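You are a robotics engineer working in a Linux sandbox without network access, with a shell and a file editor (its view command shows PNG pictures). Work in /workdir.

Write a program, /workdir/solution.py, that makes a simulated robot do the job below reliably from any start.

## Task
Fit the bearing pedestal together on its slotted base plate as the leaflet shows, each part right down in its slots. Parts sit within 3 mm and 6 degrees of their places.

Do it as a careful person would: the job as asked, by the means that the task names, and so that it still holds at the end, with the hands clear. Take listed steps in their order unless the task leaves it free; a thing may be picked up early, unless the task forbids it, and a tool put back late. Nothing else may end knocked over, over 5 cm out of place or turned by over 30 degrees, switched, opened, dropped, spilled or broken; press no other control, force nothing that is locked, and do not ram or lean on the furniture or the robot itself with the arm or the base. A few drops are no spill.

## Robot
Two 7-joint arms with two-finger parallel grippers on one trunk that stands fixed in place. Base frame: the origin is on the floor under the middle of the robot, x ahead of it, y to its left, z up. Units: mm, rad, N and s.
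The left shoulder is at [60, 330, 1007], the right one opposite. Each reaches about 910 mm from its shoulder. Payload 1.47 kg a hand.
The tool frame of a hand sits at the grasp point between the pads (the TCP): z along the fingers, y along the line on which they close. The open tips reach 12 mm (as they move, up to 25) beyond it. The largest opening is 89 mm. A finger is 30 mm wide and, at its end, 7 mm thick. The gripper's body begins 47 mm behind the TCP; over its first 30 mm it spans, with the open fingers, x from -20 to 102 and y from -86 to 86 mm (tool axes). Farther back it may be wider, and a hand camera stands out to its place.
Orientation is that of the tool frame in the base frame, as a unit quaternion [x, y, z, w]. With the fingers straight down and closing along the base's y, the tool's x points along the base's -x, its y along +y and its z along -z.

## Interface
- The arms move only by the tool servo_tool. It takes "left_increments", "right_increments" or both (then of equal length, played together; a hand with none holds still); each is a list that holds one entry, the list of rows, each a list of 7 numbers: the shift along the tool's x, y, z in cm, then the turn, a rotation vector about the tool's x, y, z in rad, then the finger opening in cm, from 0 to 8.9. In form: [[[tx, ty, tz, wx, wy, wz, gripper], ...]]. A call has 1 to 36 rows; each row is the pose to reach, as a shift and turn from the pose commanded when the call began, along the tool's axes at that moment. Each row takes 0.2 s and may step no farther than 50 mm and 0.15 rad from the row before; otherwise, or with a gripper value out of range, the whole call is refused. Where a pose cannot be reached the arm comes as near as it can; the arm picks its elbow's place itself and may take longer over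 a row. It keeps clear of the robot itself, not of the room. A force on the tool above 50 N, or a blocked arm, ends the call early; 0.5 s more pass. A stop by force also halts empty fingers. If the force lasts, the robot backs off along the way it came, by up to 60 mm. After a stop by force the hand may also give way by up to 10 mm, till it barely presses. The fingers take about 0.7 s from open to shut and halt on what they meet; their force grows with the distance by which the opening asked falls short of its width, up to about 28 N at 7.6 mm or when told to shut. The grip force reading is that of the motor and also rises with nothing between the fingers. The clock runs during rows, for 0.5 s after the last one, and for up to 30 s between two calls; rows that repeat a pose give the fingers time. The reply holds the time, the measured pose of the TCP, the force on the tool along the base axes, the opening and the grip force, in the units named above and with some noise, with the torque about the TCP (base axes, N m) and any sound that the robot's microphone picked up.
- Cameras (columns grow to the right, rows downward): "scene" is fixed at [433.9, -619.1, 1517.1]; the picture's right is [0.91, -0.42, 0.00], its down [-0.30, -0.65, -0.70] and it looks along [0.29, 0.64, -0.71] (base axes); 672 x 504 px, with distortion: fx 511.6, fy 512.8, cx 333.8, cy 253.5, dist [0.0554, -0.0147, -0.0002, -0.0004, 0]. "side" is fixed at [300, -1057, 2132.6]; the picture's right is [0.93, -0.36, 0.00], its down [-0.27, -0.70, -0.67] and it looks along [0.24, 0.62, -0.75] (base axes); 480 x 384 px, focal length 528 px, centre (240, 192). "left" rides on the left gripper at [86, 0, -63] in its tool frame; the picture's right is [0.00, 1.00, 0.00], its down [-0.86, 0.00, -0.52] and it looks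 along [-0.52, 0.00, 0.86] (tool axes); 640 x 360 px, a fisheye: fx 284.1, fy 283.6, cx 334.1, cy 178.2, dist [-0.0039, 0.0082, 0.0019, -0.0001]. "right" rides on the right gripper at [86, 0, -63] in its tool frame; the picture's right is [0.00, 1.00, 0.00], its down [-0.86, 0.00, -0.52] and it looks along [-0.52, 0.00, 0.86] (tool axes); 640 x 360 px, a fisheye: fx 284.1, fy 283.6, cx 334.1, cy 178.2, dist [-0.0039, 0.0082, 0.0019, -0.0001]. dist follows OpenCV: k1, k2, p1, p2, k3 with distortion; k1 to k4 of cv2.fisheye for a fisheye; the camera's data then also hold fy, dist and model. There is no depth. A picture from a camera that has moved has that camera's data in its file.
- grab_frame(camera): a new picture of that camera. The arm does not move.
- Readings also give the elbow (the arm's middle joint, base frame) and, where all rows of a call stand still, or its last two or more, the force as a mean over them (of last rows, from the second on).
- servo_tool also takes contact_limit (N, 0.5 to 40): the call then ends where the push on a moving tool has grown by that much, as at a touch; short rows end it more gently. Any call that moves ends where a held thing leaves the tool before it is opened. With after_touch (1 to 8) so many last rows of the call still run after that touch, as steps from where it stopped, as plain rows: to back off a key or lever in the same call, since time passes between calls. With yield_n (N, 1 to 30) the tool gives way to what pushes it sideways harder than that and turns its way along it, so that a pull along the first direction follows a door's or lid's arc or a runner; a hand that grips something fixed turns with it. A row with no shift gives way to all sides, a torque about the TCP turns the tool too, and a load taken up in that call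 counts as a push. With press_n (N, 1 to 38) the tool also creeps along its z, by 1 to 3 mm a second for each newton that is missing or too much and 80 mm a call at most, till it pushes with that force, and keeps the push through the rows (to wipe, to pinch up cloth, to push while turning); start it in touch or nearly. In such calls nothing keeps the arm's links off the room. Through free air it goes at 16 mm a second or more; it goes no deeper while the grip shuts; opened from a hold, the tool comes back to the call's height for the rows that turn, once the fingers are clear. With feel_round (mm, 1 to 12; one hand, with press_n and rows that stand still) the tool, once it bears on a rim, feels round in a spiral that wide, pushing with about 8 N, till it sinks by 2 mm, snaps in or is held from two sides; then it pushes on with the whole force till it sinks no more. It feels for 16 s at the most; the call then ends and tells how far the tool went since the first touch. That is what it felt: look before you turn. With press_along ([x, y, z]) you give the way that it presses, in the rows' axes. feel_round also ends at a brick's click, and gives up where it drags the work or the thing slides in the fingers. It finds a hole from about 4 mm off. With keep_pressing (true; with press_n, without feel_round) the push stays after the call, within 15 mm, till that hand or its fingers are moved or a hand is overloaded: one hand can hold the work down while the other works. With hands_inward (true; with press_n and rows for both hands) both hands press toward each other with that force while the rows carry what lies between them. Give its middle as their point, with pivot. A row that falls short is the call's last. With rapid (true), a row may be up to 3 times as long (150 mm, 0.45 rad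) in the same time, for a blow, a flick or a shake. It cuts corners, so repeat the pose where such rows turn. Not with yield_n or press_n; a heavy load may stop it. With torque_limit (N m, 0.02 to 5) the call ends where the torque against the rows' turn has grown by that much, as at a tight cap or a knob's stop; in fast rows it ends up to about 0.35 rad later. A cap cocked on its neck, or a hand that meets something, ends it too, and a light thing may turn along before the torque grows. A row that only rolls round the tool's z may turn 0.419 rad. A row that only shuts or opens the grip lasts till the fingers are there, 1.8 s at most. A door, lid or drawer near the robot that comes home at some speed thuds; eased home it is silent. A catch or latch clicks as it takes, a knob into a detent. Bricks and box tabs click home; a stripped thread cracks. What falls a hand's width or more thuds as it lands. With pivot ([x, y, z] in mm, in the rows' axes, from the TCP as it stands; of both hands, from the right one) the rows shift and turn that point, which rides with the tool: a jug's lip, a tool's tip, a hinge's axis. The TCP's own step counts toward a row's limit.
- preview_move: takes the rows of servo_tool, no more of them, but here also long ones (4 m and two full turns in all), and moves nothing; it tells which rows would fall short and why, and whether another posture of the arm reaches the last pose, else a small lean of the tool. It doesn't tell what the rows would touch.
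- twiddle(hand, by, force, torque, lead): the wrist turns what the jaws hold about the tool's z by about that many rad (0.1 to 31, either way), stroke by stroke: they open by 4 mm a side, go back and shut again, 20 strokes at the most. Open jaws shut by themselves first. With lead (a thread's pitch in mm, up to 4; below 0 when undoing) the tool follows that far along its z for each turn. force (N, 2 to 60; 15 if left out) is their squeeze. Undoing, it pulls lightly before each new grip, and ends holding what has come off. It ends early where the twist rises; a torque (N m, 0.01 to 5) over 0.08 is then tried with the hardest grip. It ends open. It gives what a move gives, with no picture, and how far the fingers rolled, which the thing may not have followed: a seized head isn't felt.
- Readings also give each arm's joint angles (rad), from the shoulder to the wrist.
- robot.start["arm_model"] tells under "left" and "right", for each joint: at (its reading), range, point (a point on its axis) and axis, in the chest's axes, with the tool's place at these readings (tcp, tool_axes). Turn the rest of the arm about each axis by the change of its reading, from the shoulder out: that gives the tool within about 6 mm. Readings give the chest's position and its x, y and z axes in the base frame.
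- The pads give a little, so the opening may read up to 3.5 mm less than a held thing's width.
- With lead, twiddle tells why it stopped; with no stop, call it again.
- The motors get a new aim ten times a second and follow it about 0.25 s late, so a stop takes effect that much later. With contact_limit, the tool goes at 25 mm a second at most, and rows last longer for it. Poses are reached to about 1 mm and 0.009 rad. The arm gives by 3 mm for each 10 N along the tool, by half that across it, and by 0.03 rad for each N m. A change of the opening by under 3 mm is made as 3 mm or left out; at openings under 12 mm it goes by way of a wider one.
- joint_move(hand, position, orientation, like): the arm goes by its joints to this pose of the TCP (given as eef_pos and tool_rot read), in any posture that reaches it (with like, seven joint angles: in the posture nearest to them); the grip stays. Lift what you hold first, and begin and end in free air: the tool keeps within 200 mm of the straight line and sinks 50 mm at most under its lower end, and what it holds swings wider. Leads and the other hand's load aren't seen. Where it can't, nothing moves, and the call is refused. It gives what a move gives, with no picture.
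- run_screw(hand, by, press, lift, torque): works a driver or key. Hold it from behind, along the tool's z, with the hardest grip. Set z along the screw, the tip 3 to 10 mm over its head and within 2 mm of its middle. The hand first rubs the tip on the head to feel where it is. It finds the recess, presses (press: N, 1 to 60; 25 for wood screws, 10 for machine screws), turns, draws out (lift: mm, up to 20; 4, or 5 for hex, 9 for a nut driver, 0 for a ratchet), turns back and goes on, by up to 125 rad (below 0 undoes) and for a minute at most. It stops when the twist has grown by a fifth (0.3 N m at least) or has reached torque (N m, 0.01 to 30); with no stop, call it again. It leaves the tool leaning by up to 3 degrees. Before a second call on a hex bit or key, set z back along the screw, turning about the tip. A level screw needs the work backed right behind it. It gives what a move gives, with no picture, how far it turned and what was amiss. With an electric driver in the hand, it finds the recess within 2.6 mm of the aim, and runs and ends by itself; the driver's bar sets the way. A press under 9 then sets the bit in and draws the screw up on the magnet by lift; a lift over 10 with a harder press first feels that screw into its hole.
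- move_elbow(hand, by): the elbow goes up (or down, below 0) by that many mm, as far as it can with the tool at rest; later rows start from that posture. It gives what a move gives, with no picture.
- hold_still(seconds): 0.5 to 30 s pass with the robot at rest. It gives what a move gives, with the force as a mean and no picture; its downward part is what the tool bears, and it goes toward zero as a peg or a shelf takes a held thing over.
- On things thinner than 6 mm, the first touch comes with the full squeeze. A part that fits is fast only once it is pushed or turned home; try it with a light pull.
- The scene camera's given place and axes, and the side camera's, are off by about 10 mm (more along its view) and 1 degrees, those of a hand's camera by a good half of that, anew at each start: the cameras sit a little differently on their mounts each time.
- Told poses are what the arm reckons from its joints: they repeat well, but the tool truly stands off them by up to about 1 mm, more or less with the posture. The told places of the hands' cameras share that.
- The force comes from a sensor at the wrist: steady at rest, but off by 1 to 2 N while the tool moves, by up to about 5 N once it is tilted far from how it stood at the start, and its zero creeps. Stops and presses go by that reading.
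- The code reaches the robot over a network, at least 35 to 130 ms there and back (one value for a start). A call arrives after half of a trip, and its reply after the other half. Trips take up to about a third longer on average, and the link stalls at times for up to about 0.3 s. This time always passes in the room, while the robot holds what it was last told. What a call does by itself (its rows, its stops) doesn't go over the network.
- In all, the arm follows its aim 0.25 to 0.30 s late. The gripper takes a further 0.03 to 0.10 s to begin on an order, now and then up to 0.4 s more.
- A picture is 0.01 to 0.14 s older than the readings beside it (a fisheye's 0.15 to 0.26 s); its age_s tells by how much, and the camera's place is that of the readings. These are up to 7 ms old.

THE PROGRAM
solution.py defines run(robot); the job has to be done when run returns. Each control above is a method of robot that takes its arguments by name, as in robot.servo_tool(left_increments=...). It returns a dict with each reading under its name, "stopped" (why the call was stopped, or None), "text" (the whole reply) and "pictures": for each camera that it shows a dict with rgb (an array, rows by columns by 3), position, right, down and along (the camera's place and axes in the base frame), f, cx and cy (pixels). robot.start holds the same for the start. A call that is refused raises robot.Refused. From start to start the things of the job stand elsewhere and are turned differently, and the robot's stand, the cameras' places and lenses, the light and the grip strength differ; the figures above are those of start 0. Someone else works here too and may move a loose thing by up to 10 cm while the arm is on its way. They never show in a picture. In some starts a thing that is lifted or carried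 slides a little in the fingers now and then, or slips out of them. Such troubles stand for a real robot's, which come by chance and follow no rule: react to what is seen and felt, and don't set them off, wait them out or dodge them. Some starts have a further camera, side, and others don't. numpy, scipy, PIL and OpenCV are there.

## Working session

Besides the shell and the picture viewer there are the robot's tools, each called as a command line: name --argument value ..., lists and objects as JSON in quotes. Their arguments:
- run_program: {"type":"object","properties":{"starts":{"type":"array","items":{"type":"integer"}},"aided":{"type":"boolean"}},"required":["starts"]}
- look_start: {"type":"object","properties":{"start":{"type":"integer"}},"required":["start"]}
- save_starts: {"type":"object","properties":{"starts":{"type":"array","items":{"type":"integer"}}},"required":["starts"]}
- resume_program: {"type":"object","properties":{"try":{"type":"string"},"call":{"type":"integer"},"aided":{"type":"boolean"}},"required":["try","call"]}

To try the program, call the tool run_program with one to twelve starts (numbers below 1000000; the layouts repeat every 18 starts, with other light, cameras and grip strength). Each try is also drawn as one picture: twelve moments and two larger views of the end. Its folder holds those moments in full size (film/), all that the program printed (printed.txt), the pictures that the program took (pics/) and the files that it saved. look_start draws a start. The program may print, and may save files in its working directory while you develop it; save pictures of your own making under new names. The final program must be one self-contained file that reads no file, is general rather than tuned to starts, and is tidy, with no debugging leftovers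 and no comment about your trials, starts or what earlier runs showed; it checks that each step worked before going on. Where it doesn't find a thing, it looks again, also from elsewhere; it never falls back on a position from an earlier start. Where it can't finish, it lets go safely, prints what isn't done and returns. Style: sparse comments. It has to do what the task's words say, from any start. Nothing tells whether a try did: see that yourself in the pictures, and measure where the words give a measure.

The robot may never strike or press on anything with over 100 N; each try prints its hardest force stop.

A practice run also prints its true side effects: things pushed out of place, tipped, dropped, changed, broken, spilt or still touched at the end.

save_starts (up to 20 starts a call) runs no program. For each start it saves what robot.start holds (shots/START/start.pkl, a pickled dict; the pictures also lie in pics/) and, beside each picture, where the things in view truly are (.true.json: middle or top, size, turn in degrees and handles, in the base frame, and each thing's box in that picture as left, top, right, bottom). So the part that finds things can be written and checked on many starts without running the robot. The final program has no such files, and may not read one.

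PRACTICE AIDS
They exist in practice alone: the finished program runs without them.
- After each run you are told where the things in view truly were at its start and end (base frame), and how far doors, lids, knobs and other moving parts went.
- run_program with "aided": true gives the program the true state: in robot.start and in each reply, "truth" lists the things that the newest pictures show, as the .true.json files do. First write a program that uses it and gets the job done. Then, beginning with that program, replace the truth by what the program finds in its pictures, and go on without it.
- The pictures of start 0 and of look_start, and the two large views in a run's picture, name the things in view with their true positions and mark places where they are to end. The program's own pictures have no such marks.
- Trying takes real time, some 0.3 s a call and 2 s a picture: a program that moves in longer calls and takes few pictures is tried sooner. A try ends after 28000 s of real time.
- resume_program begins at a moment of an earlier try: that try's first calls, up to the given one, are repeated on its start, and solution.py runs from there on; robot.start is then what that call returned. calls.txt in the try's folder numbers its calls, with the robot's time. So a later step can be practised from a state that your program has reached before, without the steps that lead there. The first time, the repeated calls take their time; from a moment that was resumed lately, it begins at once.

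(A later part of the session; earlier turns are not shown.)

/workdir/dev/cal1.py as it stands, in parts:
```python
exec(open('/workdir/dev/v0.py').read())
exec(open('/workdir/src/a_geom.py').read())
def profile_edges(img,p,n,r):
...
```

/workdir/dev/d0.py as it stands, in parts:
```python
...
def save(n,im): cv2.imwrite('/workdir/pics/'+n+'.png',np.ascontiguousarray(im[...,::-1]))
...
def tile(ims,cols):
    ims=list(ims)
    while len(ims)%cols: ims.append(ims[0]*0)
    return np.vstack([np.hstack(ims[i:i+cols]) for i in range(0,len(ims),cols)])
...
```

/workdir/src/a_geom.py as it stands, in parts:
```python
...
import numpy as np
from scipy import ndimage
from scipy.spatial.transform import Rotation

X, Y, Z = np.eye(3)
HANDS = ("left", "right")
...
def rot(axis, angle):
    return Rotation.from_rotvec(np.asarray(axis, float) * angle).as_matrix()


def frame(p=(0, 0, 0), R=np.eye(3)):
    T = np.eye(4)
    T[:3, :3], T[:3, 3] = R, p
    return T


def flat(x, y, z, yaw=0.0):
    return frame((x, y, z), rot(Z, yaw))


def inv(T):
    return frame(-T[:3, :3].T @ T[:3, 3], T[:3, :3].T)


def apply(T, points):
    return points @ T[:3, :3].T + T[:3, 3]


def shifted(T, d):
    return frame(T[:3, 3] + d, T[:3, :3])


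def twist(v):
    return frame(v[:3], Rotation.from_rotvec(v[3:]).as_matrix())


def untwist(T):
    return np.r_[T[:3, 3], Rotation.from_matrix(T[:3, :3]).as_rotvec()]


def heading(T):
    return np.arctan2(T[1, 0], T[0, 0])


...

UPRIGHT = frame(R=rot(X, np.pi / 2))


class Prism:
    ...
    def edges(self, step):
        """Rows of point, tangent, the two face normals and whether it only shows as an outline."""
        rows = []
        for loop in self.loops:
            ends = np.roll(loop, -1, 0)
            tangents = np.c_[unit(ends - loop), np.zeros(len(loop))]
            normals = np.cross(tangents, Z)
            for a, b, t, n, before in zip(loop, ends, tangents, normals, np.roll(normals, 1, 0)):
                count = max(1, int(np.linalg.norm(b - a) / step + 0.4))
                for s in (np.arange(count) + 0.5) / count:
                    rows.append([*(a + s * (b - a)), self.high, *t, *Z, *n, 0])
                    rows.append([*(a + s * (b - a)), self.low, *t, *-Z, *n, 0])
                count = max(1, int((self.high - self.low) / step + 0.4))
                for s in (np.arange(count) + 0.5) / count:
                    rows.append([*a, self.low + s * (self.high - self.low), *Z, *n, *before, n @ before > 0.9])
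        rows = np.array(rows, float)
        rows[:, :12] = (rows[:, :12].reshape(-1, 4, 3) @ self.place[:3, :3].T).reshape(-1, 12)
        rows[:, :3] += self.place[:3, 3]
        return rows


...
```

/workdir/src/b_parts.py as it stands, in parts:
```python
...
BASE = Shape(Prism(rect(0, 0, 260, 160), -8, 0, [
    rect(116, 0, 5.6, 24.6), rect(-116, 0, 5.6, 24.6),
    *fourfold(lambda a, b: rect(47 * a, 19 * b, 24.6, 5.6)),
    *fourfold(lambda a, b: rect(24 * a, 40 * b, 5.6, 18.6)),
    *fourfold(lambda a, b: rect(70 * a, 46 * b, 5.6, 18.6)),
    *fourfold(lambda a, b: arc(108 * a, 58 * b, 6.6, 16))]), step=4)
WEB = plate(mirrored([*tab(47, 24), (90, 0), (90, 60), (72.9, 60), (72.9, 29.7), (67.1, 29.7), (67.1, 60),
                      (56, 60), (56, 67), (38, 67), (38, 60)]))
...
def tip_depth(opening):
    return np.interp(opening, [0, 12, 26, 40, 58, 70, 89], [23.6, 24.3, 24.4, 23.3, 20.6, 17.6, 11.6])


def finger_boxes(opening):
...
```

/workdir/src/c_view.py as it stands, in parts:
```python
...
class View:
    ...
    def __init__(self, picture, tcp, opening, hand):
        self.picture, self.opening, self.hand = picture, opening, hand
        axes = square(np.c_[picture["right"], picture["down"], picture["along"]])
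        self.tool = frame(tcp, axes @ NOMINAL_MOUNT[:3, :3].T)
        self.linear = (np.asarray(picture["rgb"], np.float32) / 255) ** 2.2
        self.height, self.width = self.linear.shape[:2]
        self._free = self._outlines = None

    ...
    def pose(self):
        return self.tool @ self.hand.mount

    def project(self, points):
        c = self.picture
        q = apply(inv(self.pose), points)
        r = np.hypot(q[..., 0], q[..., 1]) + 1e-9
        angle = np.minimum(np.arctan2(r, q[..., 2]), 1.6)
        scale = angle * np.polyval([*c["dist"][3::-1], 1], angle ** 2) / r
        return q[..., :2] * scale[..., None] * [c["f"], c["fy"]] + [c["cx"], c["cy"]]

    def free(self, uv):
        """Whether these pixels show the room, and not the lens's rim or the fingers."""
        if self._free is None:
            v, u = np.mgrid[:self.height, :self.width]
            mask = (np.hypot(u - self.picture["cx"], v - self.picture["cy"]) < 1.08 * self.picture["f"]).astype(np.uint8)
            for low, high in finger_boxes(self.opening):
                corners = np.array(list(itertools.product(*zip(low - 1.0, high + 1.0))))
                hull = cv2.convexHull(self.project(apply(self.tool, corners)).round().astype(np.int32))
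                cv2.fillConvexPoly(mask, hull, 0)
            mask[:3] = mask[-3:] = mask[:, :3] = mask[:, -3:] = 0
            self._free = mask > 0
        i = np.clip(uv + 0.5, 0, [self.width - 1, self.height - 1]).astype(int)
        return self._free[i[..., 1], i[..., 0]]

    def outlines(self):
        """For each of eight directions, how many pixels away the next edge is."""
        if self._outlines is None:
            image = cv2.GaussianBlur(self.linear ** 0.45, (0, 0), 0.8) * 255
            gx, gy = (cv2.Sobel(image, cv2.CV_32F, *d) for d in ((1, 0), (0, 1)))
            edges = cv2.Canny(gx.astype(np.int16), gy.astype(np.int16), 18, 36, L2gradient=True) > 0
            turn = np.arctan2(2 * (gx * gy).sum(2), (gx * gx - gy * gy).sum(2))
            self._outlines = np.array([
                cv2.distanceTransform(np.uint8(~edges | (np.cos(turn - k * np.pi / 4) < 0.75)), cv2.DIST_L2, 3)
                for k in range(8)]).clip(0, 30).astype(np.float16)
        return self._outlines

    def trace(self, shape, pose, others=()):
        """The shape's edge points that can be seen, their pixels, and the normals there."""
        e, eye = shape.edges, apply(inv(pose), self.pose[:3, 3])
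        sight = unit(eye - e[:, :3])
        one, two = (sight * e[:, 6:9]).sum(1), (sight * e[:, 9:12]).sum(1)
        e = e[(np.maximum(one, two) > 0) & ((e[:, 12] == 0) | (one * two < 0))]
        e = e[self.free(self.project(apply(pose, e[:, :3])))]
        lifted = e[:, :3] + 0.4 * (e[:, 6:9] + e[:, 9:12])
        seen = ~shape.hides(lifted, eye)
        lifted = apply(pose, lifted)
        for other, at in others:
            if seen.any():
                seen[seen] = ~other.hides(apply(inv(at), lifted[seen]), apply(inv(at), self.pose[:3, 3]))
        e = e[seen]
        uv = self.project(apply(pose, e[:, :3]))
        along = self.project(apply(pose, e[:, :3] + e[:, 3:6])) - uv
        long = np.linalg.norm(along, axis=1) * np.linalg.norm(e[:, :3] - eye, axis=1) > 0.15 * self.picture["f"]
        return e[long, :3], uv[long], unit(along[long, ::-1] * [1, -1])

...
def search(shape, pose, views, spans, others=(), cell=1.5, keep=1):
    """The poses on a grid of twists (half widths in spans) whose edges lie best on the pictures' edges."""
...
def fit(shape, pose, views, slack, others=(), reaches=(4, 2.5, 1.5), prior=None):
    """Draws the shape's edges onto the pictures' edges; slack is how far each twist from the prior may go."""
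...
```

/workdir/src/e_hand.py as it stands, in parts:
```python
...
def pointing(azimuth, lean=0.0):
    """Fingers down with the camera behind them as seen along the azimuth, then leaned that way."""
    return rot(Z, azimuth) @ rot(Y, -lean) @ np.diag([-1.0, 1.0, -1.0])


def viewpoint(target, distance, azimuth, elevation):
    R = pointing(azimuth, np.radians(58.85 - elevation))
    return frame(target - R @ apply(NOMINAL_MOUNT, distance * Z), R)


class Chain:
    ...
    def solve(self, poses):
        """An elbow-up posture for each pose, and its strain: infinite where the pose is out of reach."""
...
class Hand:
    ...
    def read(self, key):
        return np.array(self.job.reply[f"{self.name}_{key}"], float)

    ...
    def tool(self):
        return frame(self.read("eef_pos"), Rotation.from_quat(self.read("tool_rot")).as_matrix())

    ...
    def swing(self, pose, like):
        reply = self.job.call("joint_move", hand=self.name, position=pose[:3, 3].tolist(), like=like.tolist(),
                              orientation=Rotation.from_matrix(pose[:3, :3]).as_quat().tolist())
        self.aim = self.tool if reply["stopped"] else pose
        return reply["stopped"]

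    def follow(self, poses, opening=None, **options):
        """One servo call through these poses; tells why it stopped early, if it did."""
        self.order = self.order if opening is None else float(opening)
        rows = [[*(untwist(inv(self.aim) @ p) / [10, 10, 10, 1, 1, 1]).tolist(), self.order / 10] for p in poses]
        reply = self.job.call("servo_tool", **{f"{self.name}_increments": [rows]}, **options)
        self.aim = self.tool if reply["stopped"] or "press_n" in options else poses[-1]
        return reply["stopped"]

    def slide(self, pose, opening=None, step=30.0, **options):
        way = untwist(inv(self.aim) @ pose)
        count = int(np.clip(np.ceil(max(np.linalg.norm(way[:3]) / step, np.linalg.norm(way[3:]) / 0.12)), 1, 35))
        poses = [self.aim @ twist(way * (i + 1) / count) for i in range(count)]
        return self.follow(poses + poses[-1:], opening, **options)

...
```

View /workdir/pics/sv9.png

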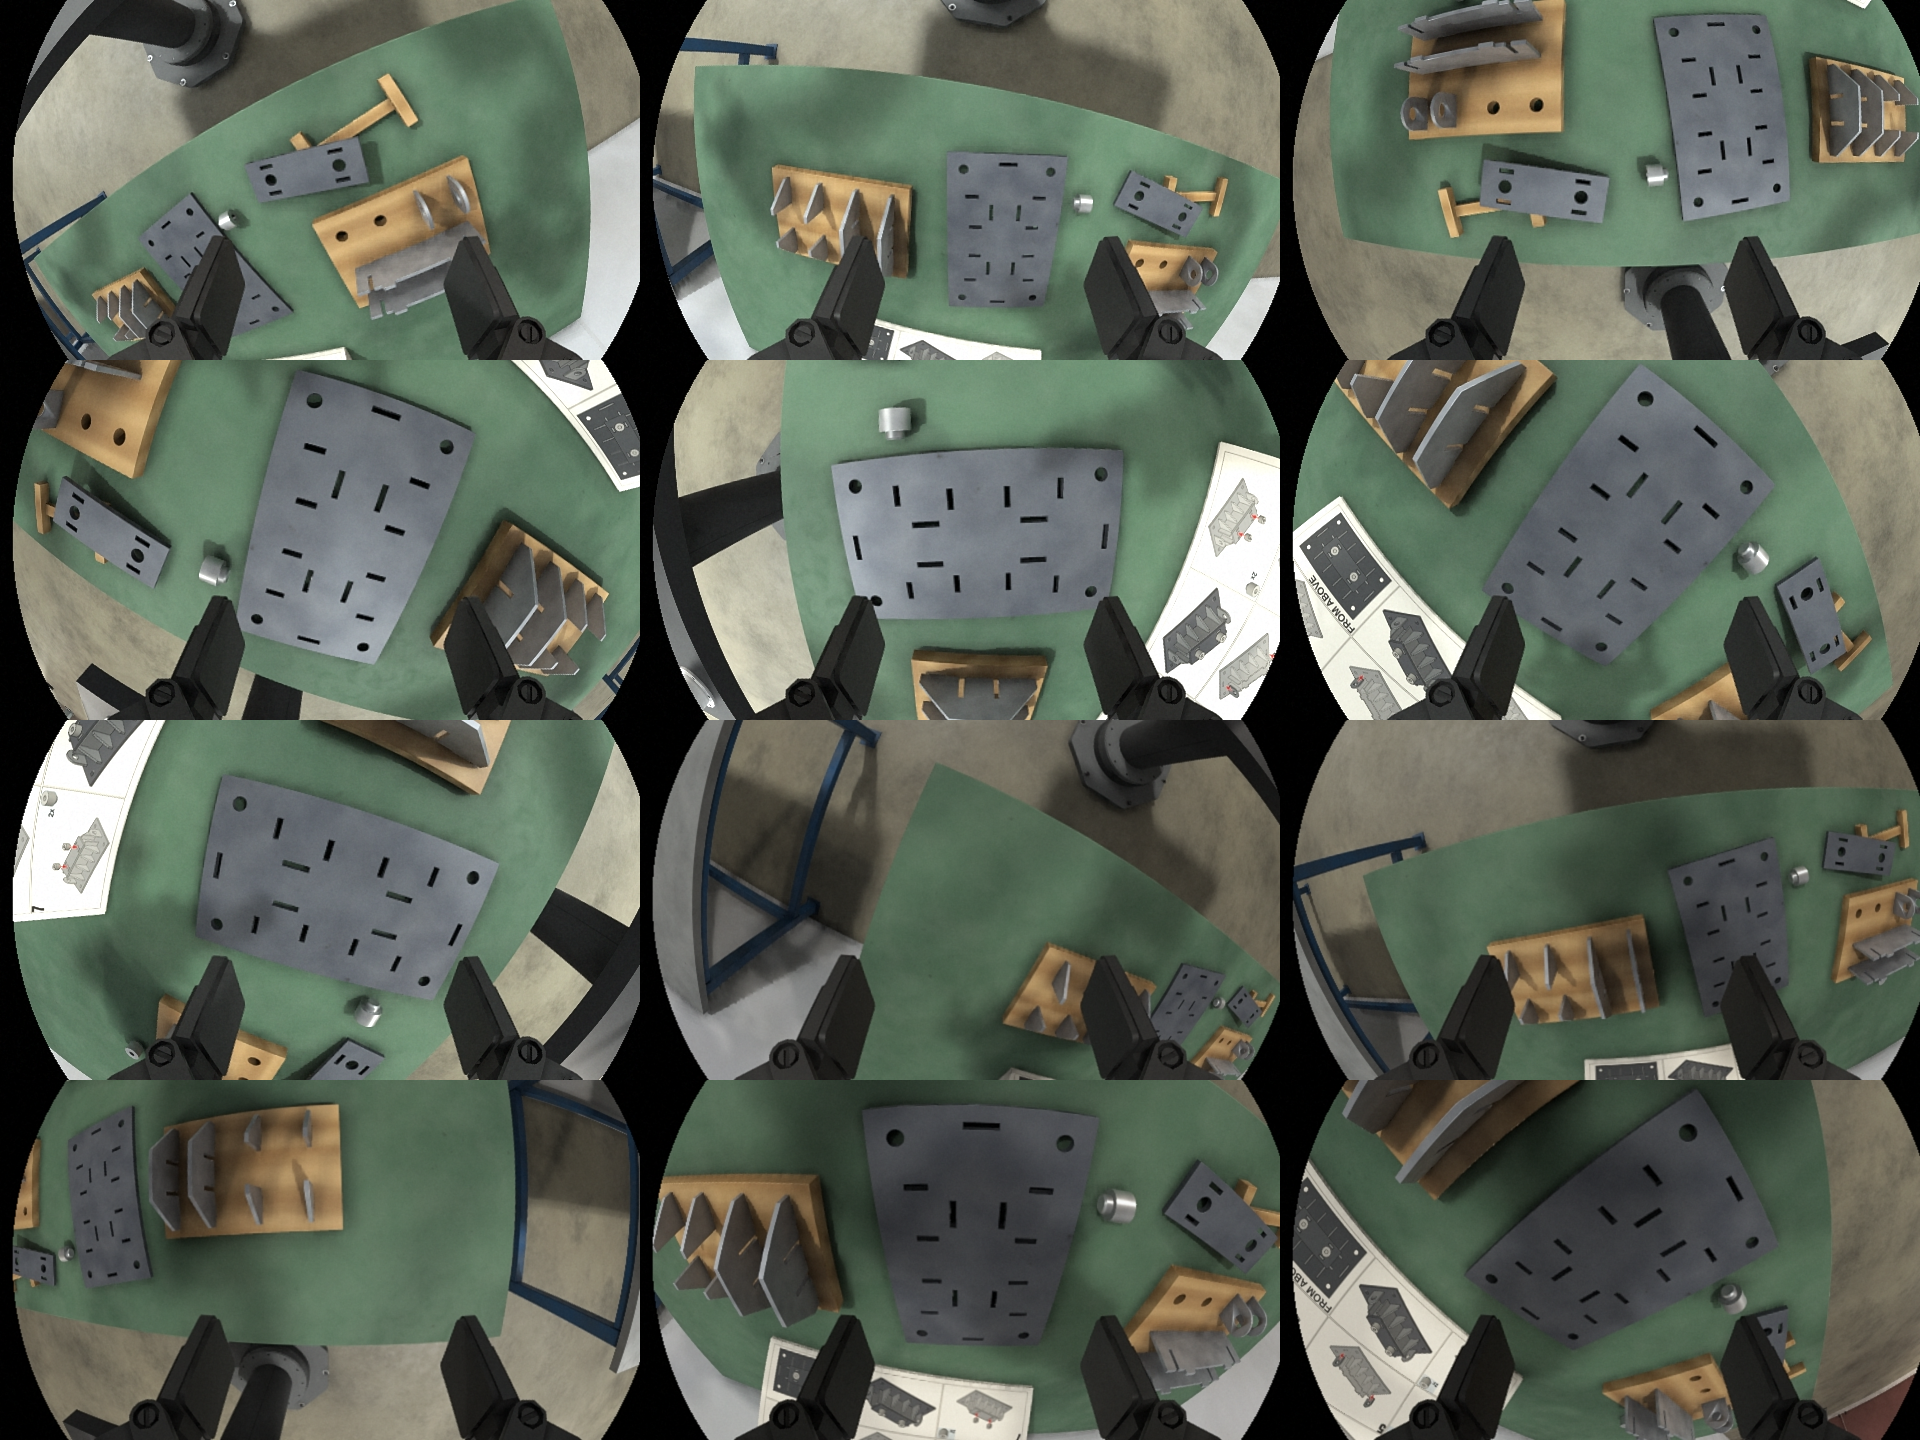

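```bash
cd /workdir && python3 - <<'EOF'
import re
s=open('src/a_geom.py').read()
s=s.replace("from scipy import ndimage\n","from scipy import ndimage\nfrom scipy.optimize import least_squares\n")
s+='''

class Group:
    """Shapes that stand at fixed places in one frame."""

    def __init__(self, members):
        self.members = members
        self.edges = np.vstack([moved_edges(shape.edges, at) for shape, at in members])
        self.points = self.edges[:, :3]
        self.radius = np.linalg.norm(self.points, axis=1).max()

    def hides(self, points, eye):
        return np.any([shape.hides(apply(inv(at), points), apply(inv(at), eye)) for shape, at in self.members], 0)
'''
s=s.replace('''        rows = np.array(rows, float)
        rows[:, :12] = (rows[:, :12].reshape(-1, 4, 3) @ self.place[:3, :3].T).reshape(-1, 12)
        rows[:, :3] += self.place[:3, 3]
        return rows
''','''        return moved_edges(np.array(rows, float), self.place)
''')
s=s.replace('''UPRIGHT = frame(R=rot(X, np.pi / 2))
''','''def moved_edges(rows, T):
    return np.c_[apply(T, rows[:, :3]), (rows[:, 3:12].reshape(-1, 3, 3) @ T[:3, :3].T).reshape(-1, 9), rows[:, 12]]


UPRIGHT = frame(R=rot(X, np.pi / 2))
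''')
open('src/a_geom.py','w').write(s)
s=open('src/c_view.py').read()
s=s.replace('''        e = e[self.free(self.project(apply(pose, e[:, :3])))]
''','''        e = e[self.shows(apply(pose, e[:, :3]))]
''')
old=s[s.index('    def free(self, uv):'):s.index('    def outlines(self):')]
new='''    def shows(self, points):
        """Whether these points are in the picture, and not behind the lens's rim or the fingers."""
        if self._mask is None:
            v, u = np.mgrid[:self.height, :self.width]
            fingers = np.zeros(u.shape, np.uint8)
            for low, high in finger_boxes(self.opening):
                corners = np.array(list(itertools.product(*zip(low - 1.0, high + 1.0))))
                hull = cv2.convexHull(self.project(apply(self.tool, corners)).round().astype(np.int32))
                cv2.fillConvexPoly(fingers, hull, 1)
            self._mask = (np.hypot(u - self.picture["cx"], v - self.picture["cy"]) < 1.08 * self.picture["f"]) * (2 - fingers)
            self._mask[:3] = self._mask[-3:] = self._mask[:, :3] = self._mask[:, -3:] = 0
        i = np.clip(self.project(points) + 0.5, 0, [self.width - 1, self.height - 1]).astype(int)
        local = apply(inv(self.tool), points)
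        before_fingers = (local[..., 0] > 15.5) & (local[..., 2] < 100) & (np.abs(local[..., 1]) < self.opening / 2 + 3)
        return self._mask[i[..., 1], i[..., 0]] + before_fingers >= 2

'''
s=s.replace(old,new).replace('self._free = self._outlines','self._mask = self._outlines')
open('src/c_view.py','w').write(s)
EOF
cat > dev/x_common.py <<'EOF'
import pickle
np.set_printoptions(suppress=True,linewidth=160,precision=2)
def show(T): return f"{T[:3,3].round(2)} yaw {np.degrees(heading(T)):.2f} up {np.degrees(T[2,:2]).round(2)}"
class XJob:
    def __init__(s,robot):
        s.robot=robot; s.reply=robot.start; s.hands={h:Hand(s,h) for h in HANDS}; s.views=[]; s.log=open('log.txt','w')
        s.truth={}
        for t in robot.start.get('truth',[]): s.truth.setdefault(t['name'],[]).append(t)
    def call(s,n,**k):
        s.reply=getattr(s.robot,n)(**k); print(n,{a:b for a,b in k.items() if 'incr' not in a},'\n',s.reply['text'],file=s.log,flush=True); return s.reply
    def go(s,h,T):
        q,c=h.chain.solve(T); assert np.isfinite(c[0]),'no ik'
        return h.swing(T,q[0])
    def look(s,h,tag=''):
        s.call('hold_still',seconds=.5); v=h.look(); s.views.append((tag,h.name,v.picture,h.read('eef_pos'),h.opening,h.mount)); return v
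    def dump(s): pickle.dump(s.views,open('views.pkl','wb'))
    def state(s,h,tag):
        print(tag,'|',s.reply['stopped'],'| err',untwist(inv(h.aim)@h.tool)*[1,1,1,57.3,57.3,57.3],'z',h.tool[2,3].round(1),'F',h.read('wrist_force'),'M',h.read('moment'),'w',h.opening,h.read('grip_force'))
    def calibrate(s,h,B):
        c=B[:3,3]; sh=h.chain.points[0]; b=np.arctan2(c[1]-sh[1],c[0]-sh[0]); V=[];F=[]
        for az in(-135,-45,45,135):
            C=np.array([viewpoint(c,d,b+np.radians(az+da),el) for el in(70,60,50,40) for d in(250,290) for da in(0,20,-20)])
            q,cost=h.chain.solve(C); cost=cost+np.arange(len(C))*.05
            if np.isfinite(cost.min()):
                s.go(h,C[cost.argmin()]); v=s.look(h,'cal'); T=search(BASE,B,[v],[12,12,0,0,0,.03],cell=2)[0]
                V.append(v); F.append(fit(BASE,T,[v],[20,20,20,.05,.05,.05]))
        def res(z):
            return np.r_[np.ravel([untwist(inv(B@twist(z[6:]))@v.pose@twist(z[:6])@inv(v.pose)@f.pose)*[1,1,1,150,150,150] for v,f in zip(V,F)]),z[:6]*[.03,.03,.03,15,15,15]]
        r=least_squares(res,np.zeros(12)); h.mount=h.mount@twist(r.x[:6])
        print('cal',h.name,[round(f.share,2) for f in F],r.x[:3],r.fun[:-6].std().round(2),show(B@twist(r.x[6:])))
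        return B@twist(r.x[6:])
def tpose(t,dz): return flat(*t['centre'][:2],t['centre'][2]+dz,np.radians(t['yaw']))
DOWN=np.diag([-1.,1,-1])
EOF
cat > dev/x1.py <<'EOF'
def run(robot):
    j=XJob(robot); h=j.hands['left']
    j.go(j.hands['right'],frame((380,-520,1030),pointing(.3)))
    B=j.calibrate(h,tpose(j.truth['slotted base plate'][0],4))
    webs=sorted(j.truth['long web plate'],key=lambda t:t['centre'][0])
    for k,(t,side) in enumerate(zip(webs,(1,-1))):
        W=tpose(t,-30)
        goal=B@flat(0,19*side,0)
        best=None
        for flip in(0,np.pi):
            for f2 in(0,np.pi):
                G=flat(0,0,0,flip)@frame((0,0,60-30+24.3),DOWN)
                q,c=h.chain.solve(np.array([W@G,goal@flat(0,0,0,f2)@G]))
                if best is None or c.sum()<best[0]: best=c.sum(),G,f2
        _,G,f2=best
        j.go(h,shifted(W@G,[0,0,130])); h.slide(shifted(W@G,[0,0,60]),28)
        v=j.look(h,'hover'); T=search(WEB,W,[v],[4,4,0,0,0,.02],cell=1)[0]; f=fit(WEB,T,[v],[3,3,.5,.02,.003,.03]); print('web',show(f.pose),f.share,f.count); W=f.pose
        W=flat(*W[:3,3],heading(W))
        h.slide(W@G,contact_limit=8); j.state(h,'down')
        v=j.look(h,'at')
        h.grip(0); j.state(h,'shut'); grip=inv(h.tool)@W; print('grip',untwist(G@grip))
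        grip=inv(G)@twist(untwist(G@grip)*[1,0,1,0,1,0])
        h.slide(shifted(h.aim,[0,0,12]),step=4); j.state(h,'up12')
        h.slide(shifted(h.aim,[0,0,130])); j.state(h,'up')
        v=j.look(h,'held')
        goal=B@flat(0,19*side,0,f2)
        j.go(h,shifted(goal@inv(grip),[0,0,140])); j.state(h,'over')
        h.slide(shifted(goal@inv(grip),[0,0,12])); v=j.look(h,'above'); j.state(h,'above')
        f=fit(BASE,B,[v],[2,2,.5,.003,.003,.01],others=[(WEB,v.tool@grip)]); print('base',show(f.pose),f.share,f.count)
        f2_=fit(WEB,v.tool@grip,[v],[1,.5,1,.01,.02,.01]); print('held',untwist(inv(v.tool@grip)@f2_.pose),f2_.share,f2_.count)
        B=f.pose; goal=B@flat(0,19*side,0,f2)
        h.slide(shifted(goal@inv(grip),[0,0,2]),step=1,contact_limit=3); j.state(h,'touch'); print('rel',untwist(inv(goal)@h.tool@grip)*[1,1,1,57.3,57.3,57.3])
        h.follow([h.aim]*2,press_n=12,feel_round=3); j.state(h,'felt'); print(j.reply['text'][:400]); print('rel',untwist(inv(goal)@h.tool@grip)*[1,1,1,57.3,57.3,57.3])
        v=j.look(h,'in'); j.state(h,'in')
        h.grip(20); j.state(h,'open')
        h.slide(shifted(h.aim,[0,0,130])); v=j.look(h,'after')
    j.dump()
EOF
cat src/a_geom.py src/b_parts.py src/c_view.py src/e_hand.py dev/x_common.py dev/x1.py > solution.py; python3 -c "import solution"
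```

```text
(no output)
```

run_program --starts '[17]' --aided true

```text
start 17: the program ran to its end; ended at 105 s after 61 calls; force stops 0; side effects: none; picture: runs/009_start17/film.png
truly, at the start (base frame, mm): slotted base plate middle [509.0, 54.0, 744.0], turned 13.0 degrees; long web plate middle [664.0, 386.0, 788.0], turned -100.0 degrees; cross rib middle [599.0, -150.0, 784.0], turned -25.0 degrees; lifting lug middle [570.0, 485.0, 780.0], turned -10.0 degrees; round boss middle [745.0, 360.0, 752.0], turned 149.0 degrees; long web plate middle [615.0, 395.0, 788.0], turned -100.0 degrees; cross rib middle [578.0, -197.0, 784.0], turned -25.0 degrees; lifting lug middle [561.0, 435.0, 780.0], turned -10.0 degrees; round boss middle [576.0, 234.0, 752.0], turned -136.0 degrees; gusset middle [592.0, -270.0, 779.0], turned -25.0 degrees; gusset middle [567.0, -325.0, 779.0], turned -25.0 degrees; gusset middle [513.0, -234.0, 779.0], turned 155.0 degrees; gusset middle [488.0, -288.0, 779.0], turned 155.0 degrees; top plate middle [403.0, 386.0, 754.0], turned -113.0 degrees; small parts board middle [561.0, -234.0, 749.0], turned -115.0 degrees; plate rest middle [425.0, 313.0, 748.0], turned -117.0 degrees
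truly, at the end (base frame, mm): slotted base plate middle [506.0, 55.0, 744.0], turned 13.0 degrees; long web plate middle [511.0, 36.0, 778.0], turned 13.0 degrees; cross rib middle [599.0, -150.0, 784.0], turned -25.0 degrees; lifting lug middle [570.0, 485.0, 780.0], turned -11.0 degrees; round boss middle [745.0, 360.0, 752.0], turned 149.0 degrees; long web plate middle [502.0, 73.0, 778.0], turned 13.0 degrees; cross rib middle [578.0, -197.0, 784.0], turned -25.0 degrees; lifting lug middle [561.0, 436.0, 780.0], turned -11.0 degrees; round boss middle [576.0, 234.0, 752.0], turned -136.0 degrees; gusset middle [592.0, -270.0, 779.0], turned -25.0 degrees; gusset middle [567.0, -325.0, 779.0], turned -25.0 degrees; gusset middle [513.0, -234.0, 779.0], turned 155.0 degrees; gusset middle [488.0, -288.0, 779.0], turned 155.0 degrees; top plate middle [403.0, 386.0, 754.0], turned -113.0 degrees; small parts board middle [561.0, -234.0, 749.0], turned -115.0 degrees; plate rest middle [425.0, 313.0, 748.0], turned -117.0 degrees
]
left_elbow: [194.1, 256.0, 1262.1]
right_eef_pos: [379.8, -520.1, 1029.8]
right_tool_rot: 
rel [-1.47  0.27 -0.9  -0.56 -0.62 -0.31]
in | None | err [ 0.04 -0.2   0.    0.    0.    0.  ] z 802.2 F [ 0.1 -0.2 -3.2] M [ 0.01 -0.01  0.  ] w 4.8 26.4
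open | None | err [ 0.05 -0.19  0.1   0.    0.    0.  ] z 802.1 F [ 0.2  0.  -0.1] M [0.   0.04 0.01] w 20.0 0.0
web [664.35 386.04 757.96] yaw -100.76 up [-0.    0.12] 0.8687782805429864 192
down | None | err [ 0.44 -0.13 -0.14  0.07 -0.09 -0.21] z 812.4 F [ 0.1 -0.3  0.3] M [0.02 0.02 0.01] w 28.1 0.1
shut | None | err [ 0.46 -0.03 -0.34  0.07 -0.09 -0.05] z 812.6 F [-0.6  0.3  1.7] M [-0.37  0.13 -0.06] w 4.8 26.7
grip [ 0.37  0.1  -0.34  0.    0.   -0.  ]
up12 | None | err [-0.19 -0.22  0.26  0.07 -0.09 -0.21] z 824.0 F [ 0.4 -0.2 -4.3] M [ 0.02  0.06 -0.01] w 4.8 27.1
up | None | err [ 0.08  0.14  0.16  0.07 -0.09 -0.21] z 954.1 F [ 0.2 -0.1 -4.1] M [0.01 0.03 0.01] w 4.8 26.9
over | None | err [-0.    0.45  0.31  0.04 -0.12  0.19] z 943.1 F [ 0.3  0.1 -4.2] M [-0.02  0.07  0.  ] w 4.8 26.8
above | None | err [ 0.11 -0.03  0.41  0.04 -0.12  0.08] z 815.0 F [ 0.3  0.  -4. ] M [-0.02  0.05  0.02] w 4.8 27.1
base [507.05  55.17 748.71] yaw 12.63 up [0.   0.04] 0.649546827794562 215
held [-0.03  0.53  0.18  0.01 -0.    0.  ] 0.8506493506493507 131
touch | stopped in row 11 (left hand): the force on the tool changed by as much as was asked; the commanded pose now lies on the row's line, as far along as the tool got | err [0. 0. 0. 0. 0. 0.] z 808.4 F [-0.5 -0.1 -3. ] M [-0.03  0.11  0.01] w 4.8 26.4
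rel [ 0.07 -0.45  5.06 -0.06 -0.02  0.34]
felt | stopped in row 2 (left hand): it sank and bears again, or is held from two sides; the commanded pose is now the measured one | err [0. 0. 0. 0. 0. 0.] z 802.6 F [ 0.6 -0.3 -2. ] M [ 0.09 -0.14  0.  ] w 4.8 26.7
time: 99.5
left_eef_pos: [510.2, 36.4, 802.6]
left_tool_rot: [-0.111, 0.994, -0.003, 0.004]
left_wrist_force: [0.6, -0.3, -2.0]
left_mean force: [-2.24, 0.46, 3.57]
left_moment: [0.09, -0.14, 0.0]
left_grip_width: 4.8
left_grip_force: 26.7
left_joint angles: [0.536, 0.438, 0.045, 1.969, -0.03, 0.728, -2.318]
left_elbow: [206.1, 240.2, 1249.9]
right_eef_pos: [379.8, -520.1, 1029.8]
right_tool_rot: 
rel [-0.26 -0.38 -0.74 -0.44 -0.33  0.11]
in | None | err [ 0.04 -0.2   0.    0.01 -0.11 -0.11] z 802.6 F [ 0.  -0.1 -3.3] M [ 0.   -0.05  0.01] w 4.8 26.8
open | None | err [ 0.02 -0.1   0.1   0.01 -0.11 -0.11] z 802.5 F [ 0.4 -0.1  0.1] M [0.01 0.09 0.01] w 20.0 0.0
```

```bash
cd /workdir && cut -c1-230 runs/009_start17/printed.txt | grep -v '^left_\|^right_\|^time' | head -24; grep -A30 feel_round runs/009_start17/log.txt | grep -v '^left_\|^right_\|^chest' | head -30; cat runs/009_start17/calls.txt | cut -c1-120 | sed -n 14,40p; python3 -c "
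exec(open('dev/d0.py').read())
V=pickle.load(open('runs/009_start17/views.pkl','rb'))
save('x',tile([np.asarray(v[2]['rgb']) for v in V[4:]],3))"
```

```text
cal left [np.float64(0.87), np.float64(0.87), np.float64(0.87), np.float64(0.84)] [-3.04 -4.74 -0.75] 0.14 [508.91  54.18 748.37] yaw 13.08 up [0.05 0.02]
web [615.43 394.76 758.07] yaw -100.58 up [0.01 0.31] 0.8093841642228738 276
down | None | err [-0.04 -0.43  0.17  0.23 -0.1  -0.03] z 812.2 F [0.1 0.  0.4] M [-0.01  0.02  0.01] w 27.6 0.1
shut | None | err [-0.02 -0.33 -0.03  0.23 -0.1  -0.03] z 812.4 F [-0.4  0.2  1. ] M [-0.33  0.08 -0.03] w 4.8 26.6
grip [-0.12  0.55 -0.03  0.    0.   -0.  ]
up12 | None | err [ 0.24  0.54 -0.03  0.23 -0.1  -0.03] z 824.4 F [ 0.2 -0.2 -4.4] M [0.03 0.02 0.  ] w 4.8 26.5
up | None | err [ 0.13 -0.05 -0.13  0.    0.   -0.03] z 954.5 F [ 0.1  0.  -4.3] M [0.01 0.01 0.  ] w 4.8 27.2
over | None | err [-0.14  0.11 -0.6   0.17 -0.17 -0.02] z 943.3 F [ 0.3 -0.1 -4.2] M [0.   0.03 0.01] w 4.8 27.2
above | None | err [-0.04  0.54 -0.2   0.16 -0.06 -0.13] z 814.9 F [ 0.2  0.  -4.2] M [0.   0.03 0.  ] w 4.8 27.2
base [508.77  54.59 748.77] yaw 13.05 up [0.02 0.01] 0.8567073170731707 281
held [-0.39  0.48  0.61  0.01 -0.   -0.  ] 0.7077922077922078 109
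touch | None | err [-0.17 -0.23  0.3   0.17 -0.21 -0.16] z 804.8 F [ 0.7 -0.2 -4.1] M [-0.04 -0.01  0.02] w 4.8 26.9
rel [ 0.36 -0.39  1.7  -0.17 -0.21  0.16]
felt | stopped in row 2 (left hand): it sank and bears again, or is held from two sides; the commanded pose is now the measured one | err [0. 0. 0. 0. 0. 0.] z 802.2 F [ 0.3  0.4 -0.2] M [ 0.    0.17 -0.05] w 4.8 27.0
rel [-1.47  0.27 -0.9  -0.56 -0.62 -0.31]
in | None | err [ 0.04 -0.2   0.    0.    0.    0.  ] z 802.2 F [ 0.1 -0.2 -3.2] M [ 0.01 -0.01  0.  ] w 4.8 26.4
open | None | err [ 0.05 -0.19  0.1   0.    0.    0.  ] z 802.1 F [ 0.2  0.  -0.1] M [0.   0.04 0.01] w 20.0 0.0
web [664.35 386.04 757.96] yaw -100.76 up [-0.    0.12] 0.8687782805429864 192
down | None | err [ 0.44 -0.13 -0.14  0.07 -0.09 -0.21] z 812.4 F [ 0.1 -0.3  0.3] M [0.02 0.02 0.01] w 28.1 0.1
shut | None | err [ 0.46 -0.03 -0.34  0.07 -0.09 -0.05] z 812.6 F [-0.6  0.3  1.7] M [-0.37  0.13 -0.06] w 4.8 26.7
grip [ 0.37  0.1  -0.34  0.    0.   -0.  ]
up12 | None | err [-0.19 -0.22  0.26  0.07 -0.09 -0.21] z 824.0 F [ 0.4 -0.2 -4.3] M [ 0.02  0.06 -0.01] w 4.8 27.1
up | None | err [ 0.08  0.14  0.16  0.07 -0.09 -0.21] z 954.1 F [ 0.2 -0.1 -4.1] M [0.01 0.03 0.01] w 4.8 26.9
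over | None | err [-0.    0.45  0.31  0.04 -0.12  0.19] z 943.1 F [ 0.3  0.1 -4.2] M [-0.02  0.07  0.  ] w 4.8 26.8
servo_tool {'press_n': 12, 'feel_round': 3} 
 time: 62.3
left joints allow a turn about the tool's z of: [1.396, -6.109]
the left tool went since the first touch: [-3.1, 0.9, -0.2]
stopped in row 2 (left hand): it sank and bears again, or is held from two sides; the commanded pose is now the measured one
hold_still {'seconds': 0.5} 
 time: 63.4
--
servo_tool {'press_n': 12, 'feel_round': 3} 
 time: 99.5
left joints allow a turn about the tool's z of: [1.396, -6.109]
the left tool went since the first touch: [-0.6, 0.4, -5.7]
stopped in row 2 (left hand): it sank and bears again, or is held from two sides; the commanded pose is now the measured one
hold_still {'seconds': 0.5} 
 time: 100.6
14 30.9 s joint_move
15 32.3 s servo_tool
16 33.4 s hold_still
17 33.5 s grab_frame
18 36.7 s servo_tool
19 37.8 s hold_still
20 37.9 s grab_frame
21 39.7 s servo_tool
22 41.1 s servo_tool
23 43.0 s servo_tool
24 44.0 s hold_still
25 44.1 s grab_frame
26 49.0 s joint_move
27 50.9 s servo_tool
28 51.9 s hold_still
29 52.0 s grab_frame
30 54.9 s servo_tool
31 62.3 s servo_tool
32 63.4 s hold_still
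33 63.5 s grab_frame
34 65.1 s servo_tool
35 66.9 s servo_tool
36 68.0 s hold_still
37 68.1 s grab_frame
38 73.1 s joint_move
39 74.5 s servo_tool
40 75.5 s hold_still
```

View /workdir/pics/x.png

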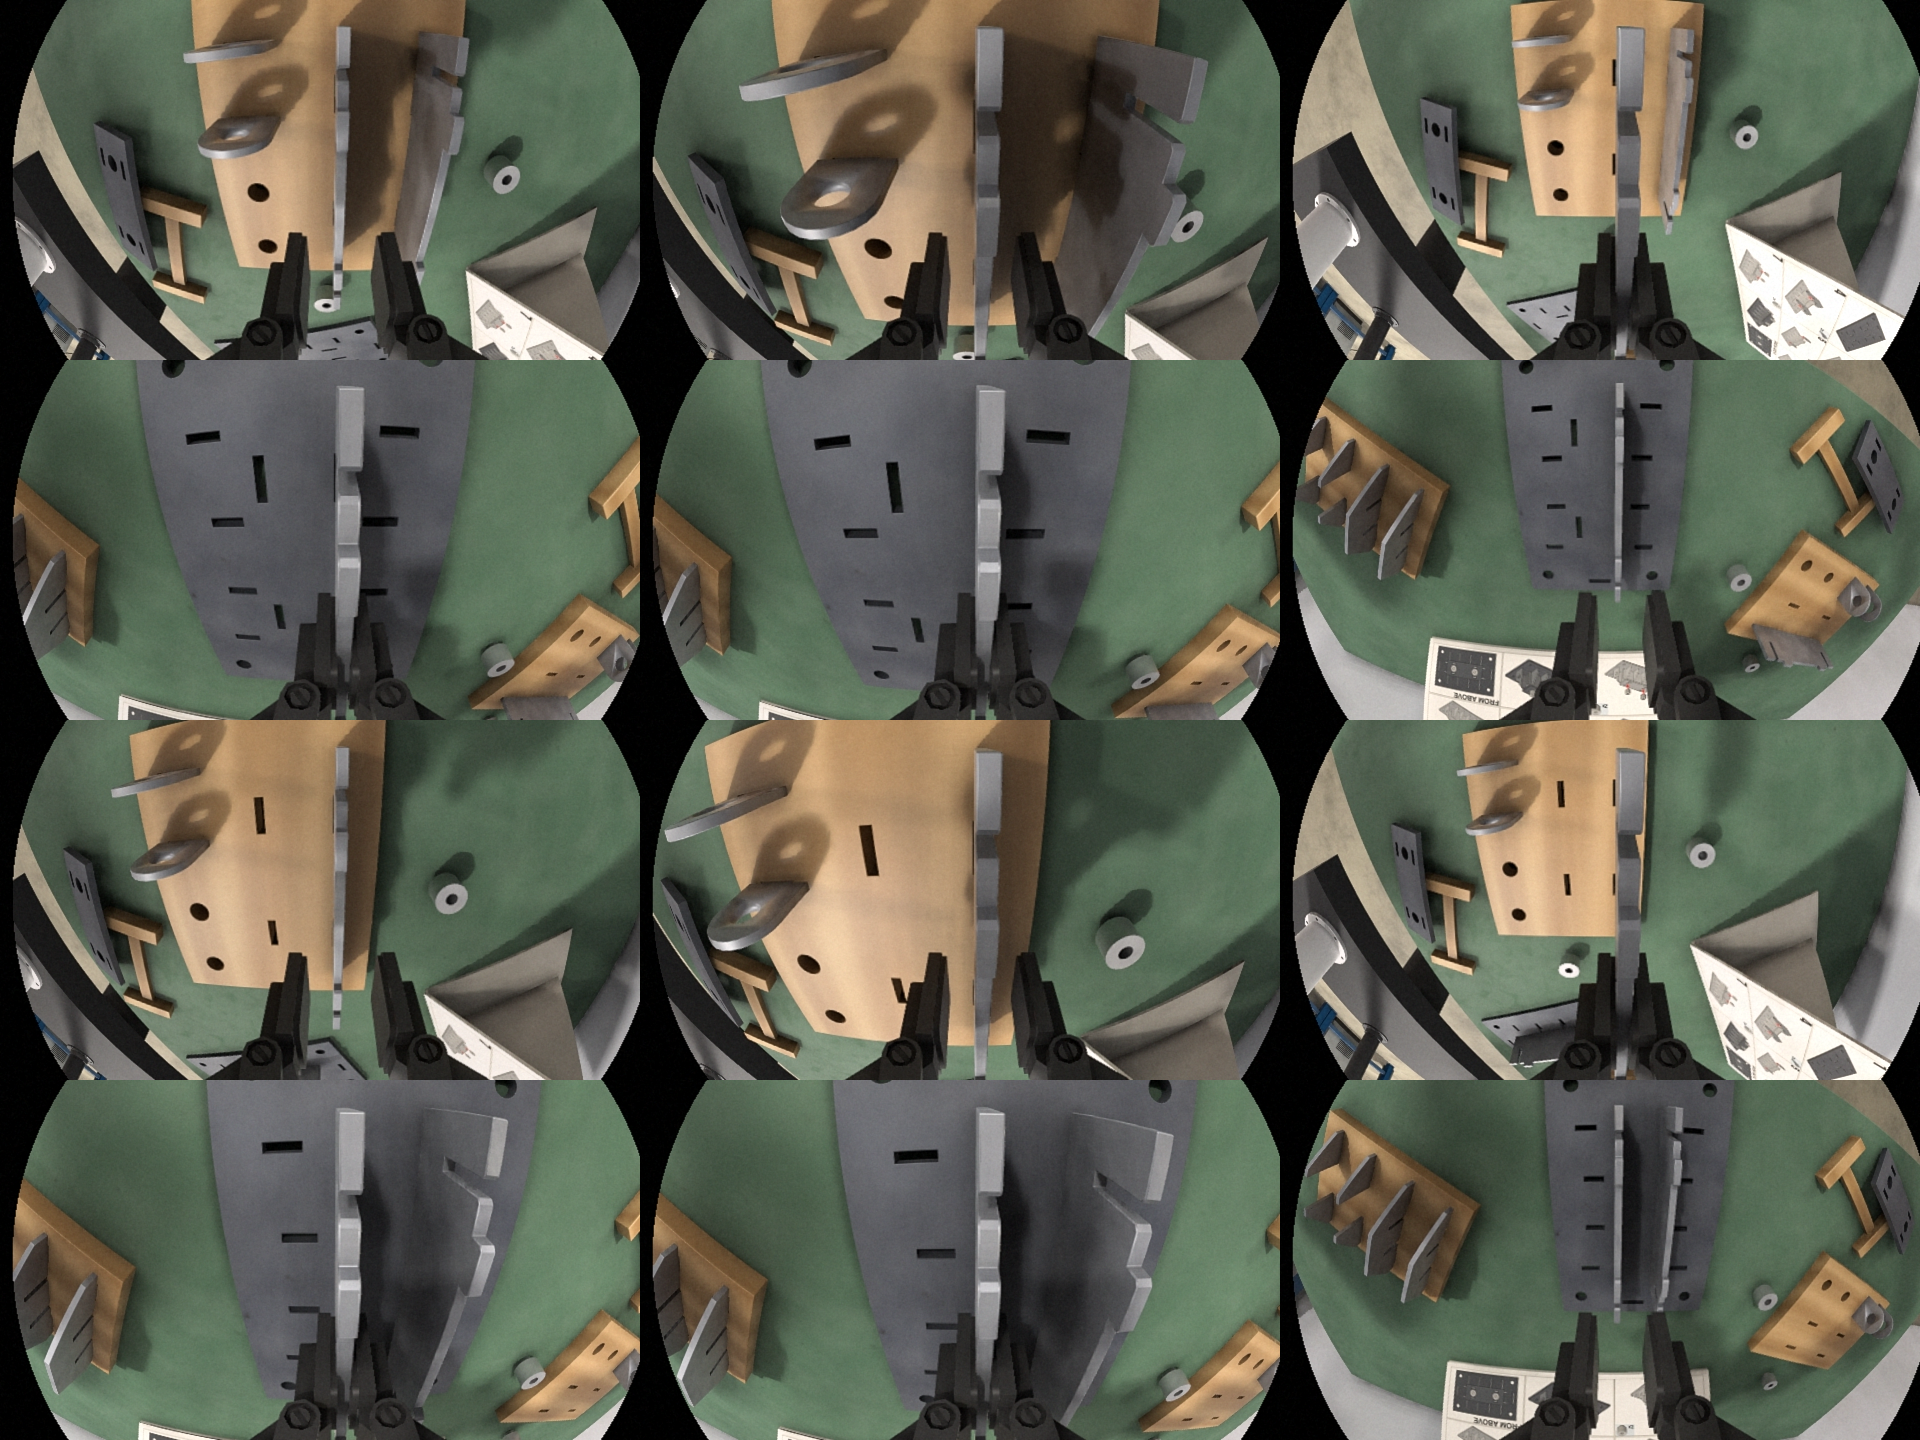

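```bash
cd /workdir && cat > dev/x2.py <<'EOF'
import os
def run(robot):
    print(list(robot.start.keys())); print(os.getcwd(), os.path.exists('/workdir/src/a_geom.py'))
    j=XJob(robot); h=j.hands['left']; h.order=0
    P=h.aim
    for d in([30,0,0],[60,0,0],[60,-40,0],[60,-80,0]):
        h.slide(shifted(P,d),step=5); j.state(h,str(d))
    P=h.aim
    for a in(.2,.4):
        h.slide(frame(P[:3,3],rot(Z,a)@P[:3,:3]),step=5); j.state(h,str(a))
    h.grip(20); h.slide(shifted(h.aim,[0,0,130])); v=j.look(h,'after')
EOF
cat src/a_geom.py src/b_parts.py src/c_view.py src/e_hand.py dev/x_common.py dev/x2.py > solution.py
```

```text
(no output)
```

resume_program --try "009_start17" --call 32 --aided true

```text
start 17: the program ran to its end; ended at 80 s after 10 calls; force stops 0; side effects: none; picture: runs/010_start17/film.png
truly, at the start (base frame, mm): slotted base plate middle [509.0, 54.0, 744.0], turned 13.0 degrees; long web plate middle [664.0, 386.0, 788.0], turned -100.0 degrees; cross rib middle [599.0, -150.0, 784.0], turned -25.0 degrees; lifting lug middle [570.0, 485.0, 780.0], turned -10.0 degrees; round boss middle [745.0, 360.0, 752.0], turned 149.0 degrees; long web plate middle [615.0, 395.0, 788.0], turned -100.0 degrees; cross rib middle [578.0, -197.0, 784.0], turned -25.0 degrees; lifting lug middle [561.0, 435.0, 780.0], turned -10.0 degrees; round boss middle [576.0, 234.0, 752.0], turned -136.0 degrees; gusset middle [592.0, -270.0, 779.0], turned -25.0 degrees; gusset middle [567.0, -325.0, 779.0], turned -25.0 degrees; gusset middle [513.0, -234.0, 779.0], turned 155.0 degrees; gusset middle [488.0, -288.0, 779.0], turned 155.0 degrees; top plate middle [403.0, 386.0, 754.0], turned -113.0 degrees; small parts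 board middle [561.0, -234.0, 749.0], turned -115.0 degrees; plate rest middle [425.0, 313.0, 748.0], turned -117.0 degrees
truly, at the end (base frame, mm): slotted base plate middle [568.0, -20.0, 744.0], turned 18.0 degrees; long web plate middle [664.0, 386.0, 788.0], turned -100.0 degrees; cross rib middle [604.0, -164.0, 784.0], turned -26.0 degrees; lifting lug middle [570.0, 485.0, 780.0], turned -10.0 degrees; round boss middle [745.0, 360.0, 752.0], turned 149.0 degrees; long web plate middle [562.0, -2.0, 778.0], turned 18.0 degrees; cross rib middle [581.0, -211.0, 784.0], turned -26.0 degrees; lifting lug middle [561.0, 436.0, 780.0], turned -10.0 degrees; round boss middle [576.0, 234.0, 752.0], turned -136.0 degrees; gusset middle [594.0, -283.0, 779.0], turned -26.0 degrees; gusset middle [568.0, -337.0, 779.0], turned -26.0 degrees; gusset middle [516.0, -246.0, 779.0], turned 154.0 degrees; gusset middle [490.0, -300.0, 779.0], turned 154.0 degrees; top plate middle [403.0, 386.0, 754.0], turned -113.0 degrees; small parts board middle [564.0, -247.0, 749.0], turned -116.0 degrees; leaflet middle [874.0, 49.0, 873.0], turned -77.0 degrees
['stopped', 'text', 'time', 'left_eef_pos', 'left_tool_rot', 'left_wrist_force', 'left_mean force', 'left_moment', 'left_grip_width', 'left_grip_force', 'left_joint angles', 'left_elbow', 'right_eef_pos', 'right_tool_rot', 'right_wrist_force', 'right_mean force', 'right_moment', 'right_grip_width', 'right_grip_force', 'right_joint angles', 'right_elbow', 'chest position', 'chest axes', 'truth', 'pictures', 'arm_model']
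/workdir/runs/010_start17 True
[30, 0, 0] | None | err [ 5.2  -0.77  0.24 -0.33  0.89  0.45] z 801.8 F [-7.8 -0.8 -0.6] M [-0.02  0.4  -0.17] w 5.3 27.2
[60, 0, 0] | None | err [ 5.61 -0.26  0.73 -0.33  0.89  0.45] z 801.3 F [-9.9  0.3  0.5] M [ 0.08  0.28 -0.11] w 5.3 27.2
[60, -40, 0] | None | err [-3.91  6.91  0.69 -1.04 -0.   -0.69] z 801.4 F [-0.2  8.4 -0.1] M [ 0.36  0.35 -0.02] w 5.3 27.3
[60, -80, 0] | None | err [-5.54  9.11  0.69 -1.6  -0.18 -0.46] z 801.4 F [ 0.8 11.2 -1. ] M [0.53 0.06 0.  ] w 5.3 27.0
0.2 | None | err [-3.59  4.09  0.41 -0.79 -0.24  1.25] z 801.7 F [-0.1  7.2 -1.4] M [ 0.37 -0.01 -0.8 ] w 8.5 28.0
0.4 | None | err [-3.17  2.53  0.02 -0.91 -0.33  1.59] z 802.1 F [-0.4  6.1 -0.3] M [ 0.22  0.2  -0.94] w 14.0 27.7
```

```bash
cd /workdir && cat > dev/x2.py <<'EOF'
def run(robot):
    j=XJob(robot); h=j.hands['left']
    def drag(P,op,press,moves):
        j.go(h,shifted(P,[0,0,140])); h.grip(op); h.slide(shifted(P,[0,0,tip_depth(op)+6]))
        h.slide(shifted(P,[0,0,tip_depth(op)-5]),step=2,contact_limit=4); j.state(h,'touch')
        for d,a in moves:
            P=h.aim; n=16
            rows=[P]*5+[frame(P[:3,3]+np.array(d)*(i+1)/n,rot(Z,a*(i+1)/n)@P[:3,:3]) for i in range(n)]; rows+=rows[-1:]*3
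            h.follow(rows,press_n=press); j.state(h,str(d)); print(h.read('mean force'),show(h.tool),'from',show(P))
        h.slide(shifted(h.aim,[0,0,140])); j.call('hold_still',seconds=.5); g=robot.grab_frame(camera='scene')
        print([(t['name'],t['centre'],t['yaw']) for t in g['truth'] if 'base' in t['name'] or 'board' in t['name'] or 'lug' in t['name']])
    drag(frame((509,54,748),pointing(np.radians(13-90))),89,22,[((60,0,0),0)])
    drag(frame((569,54,748),pointing(np.radians(13-90))),89,30,[((0,20,0),0),((0,0,0),.3)])
    L=flat(607,397,758,np.radians(-100))
    drag(frame(apply(L,np.array([45,-45,0])),pointing(np.radians(-10))),40,15,[((-30,5,0),0)])
EOF
cat src/a_geom.py src/b_parts.py src/c_view.py src/e_hand.py dev/x_common.py dev/x2.py > solution.py
```

```text
(no output)
```

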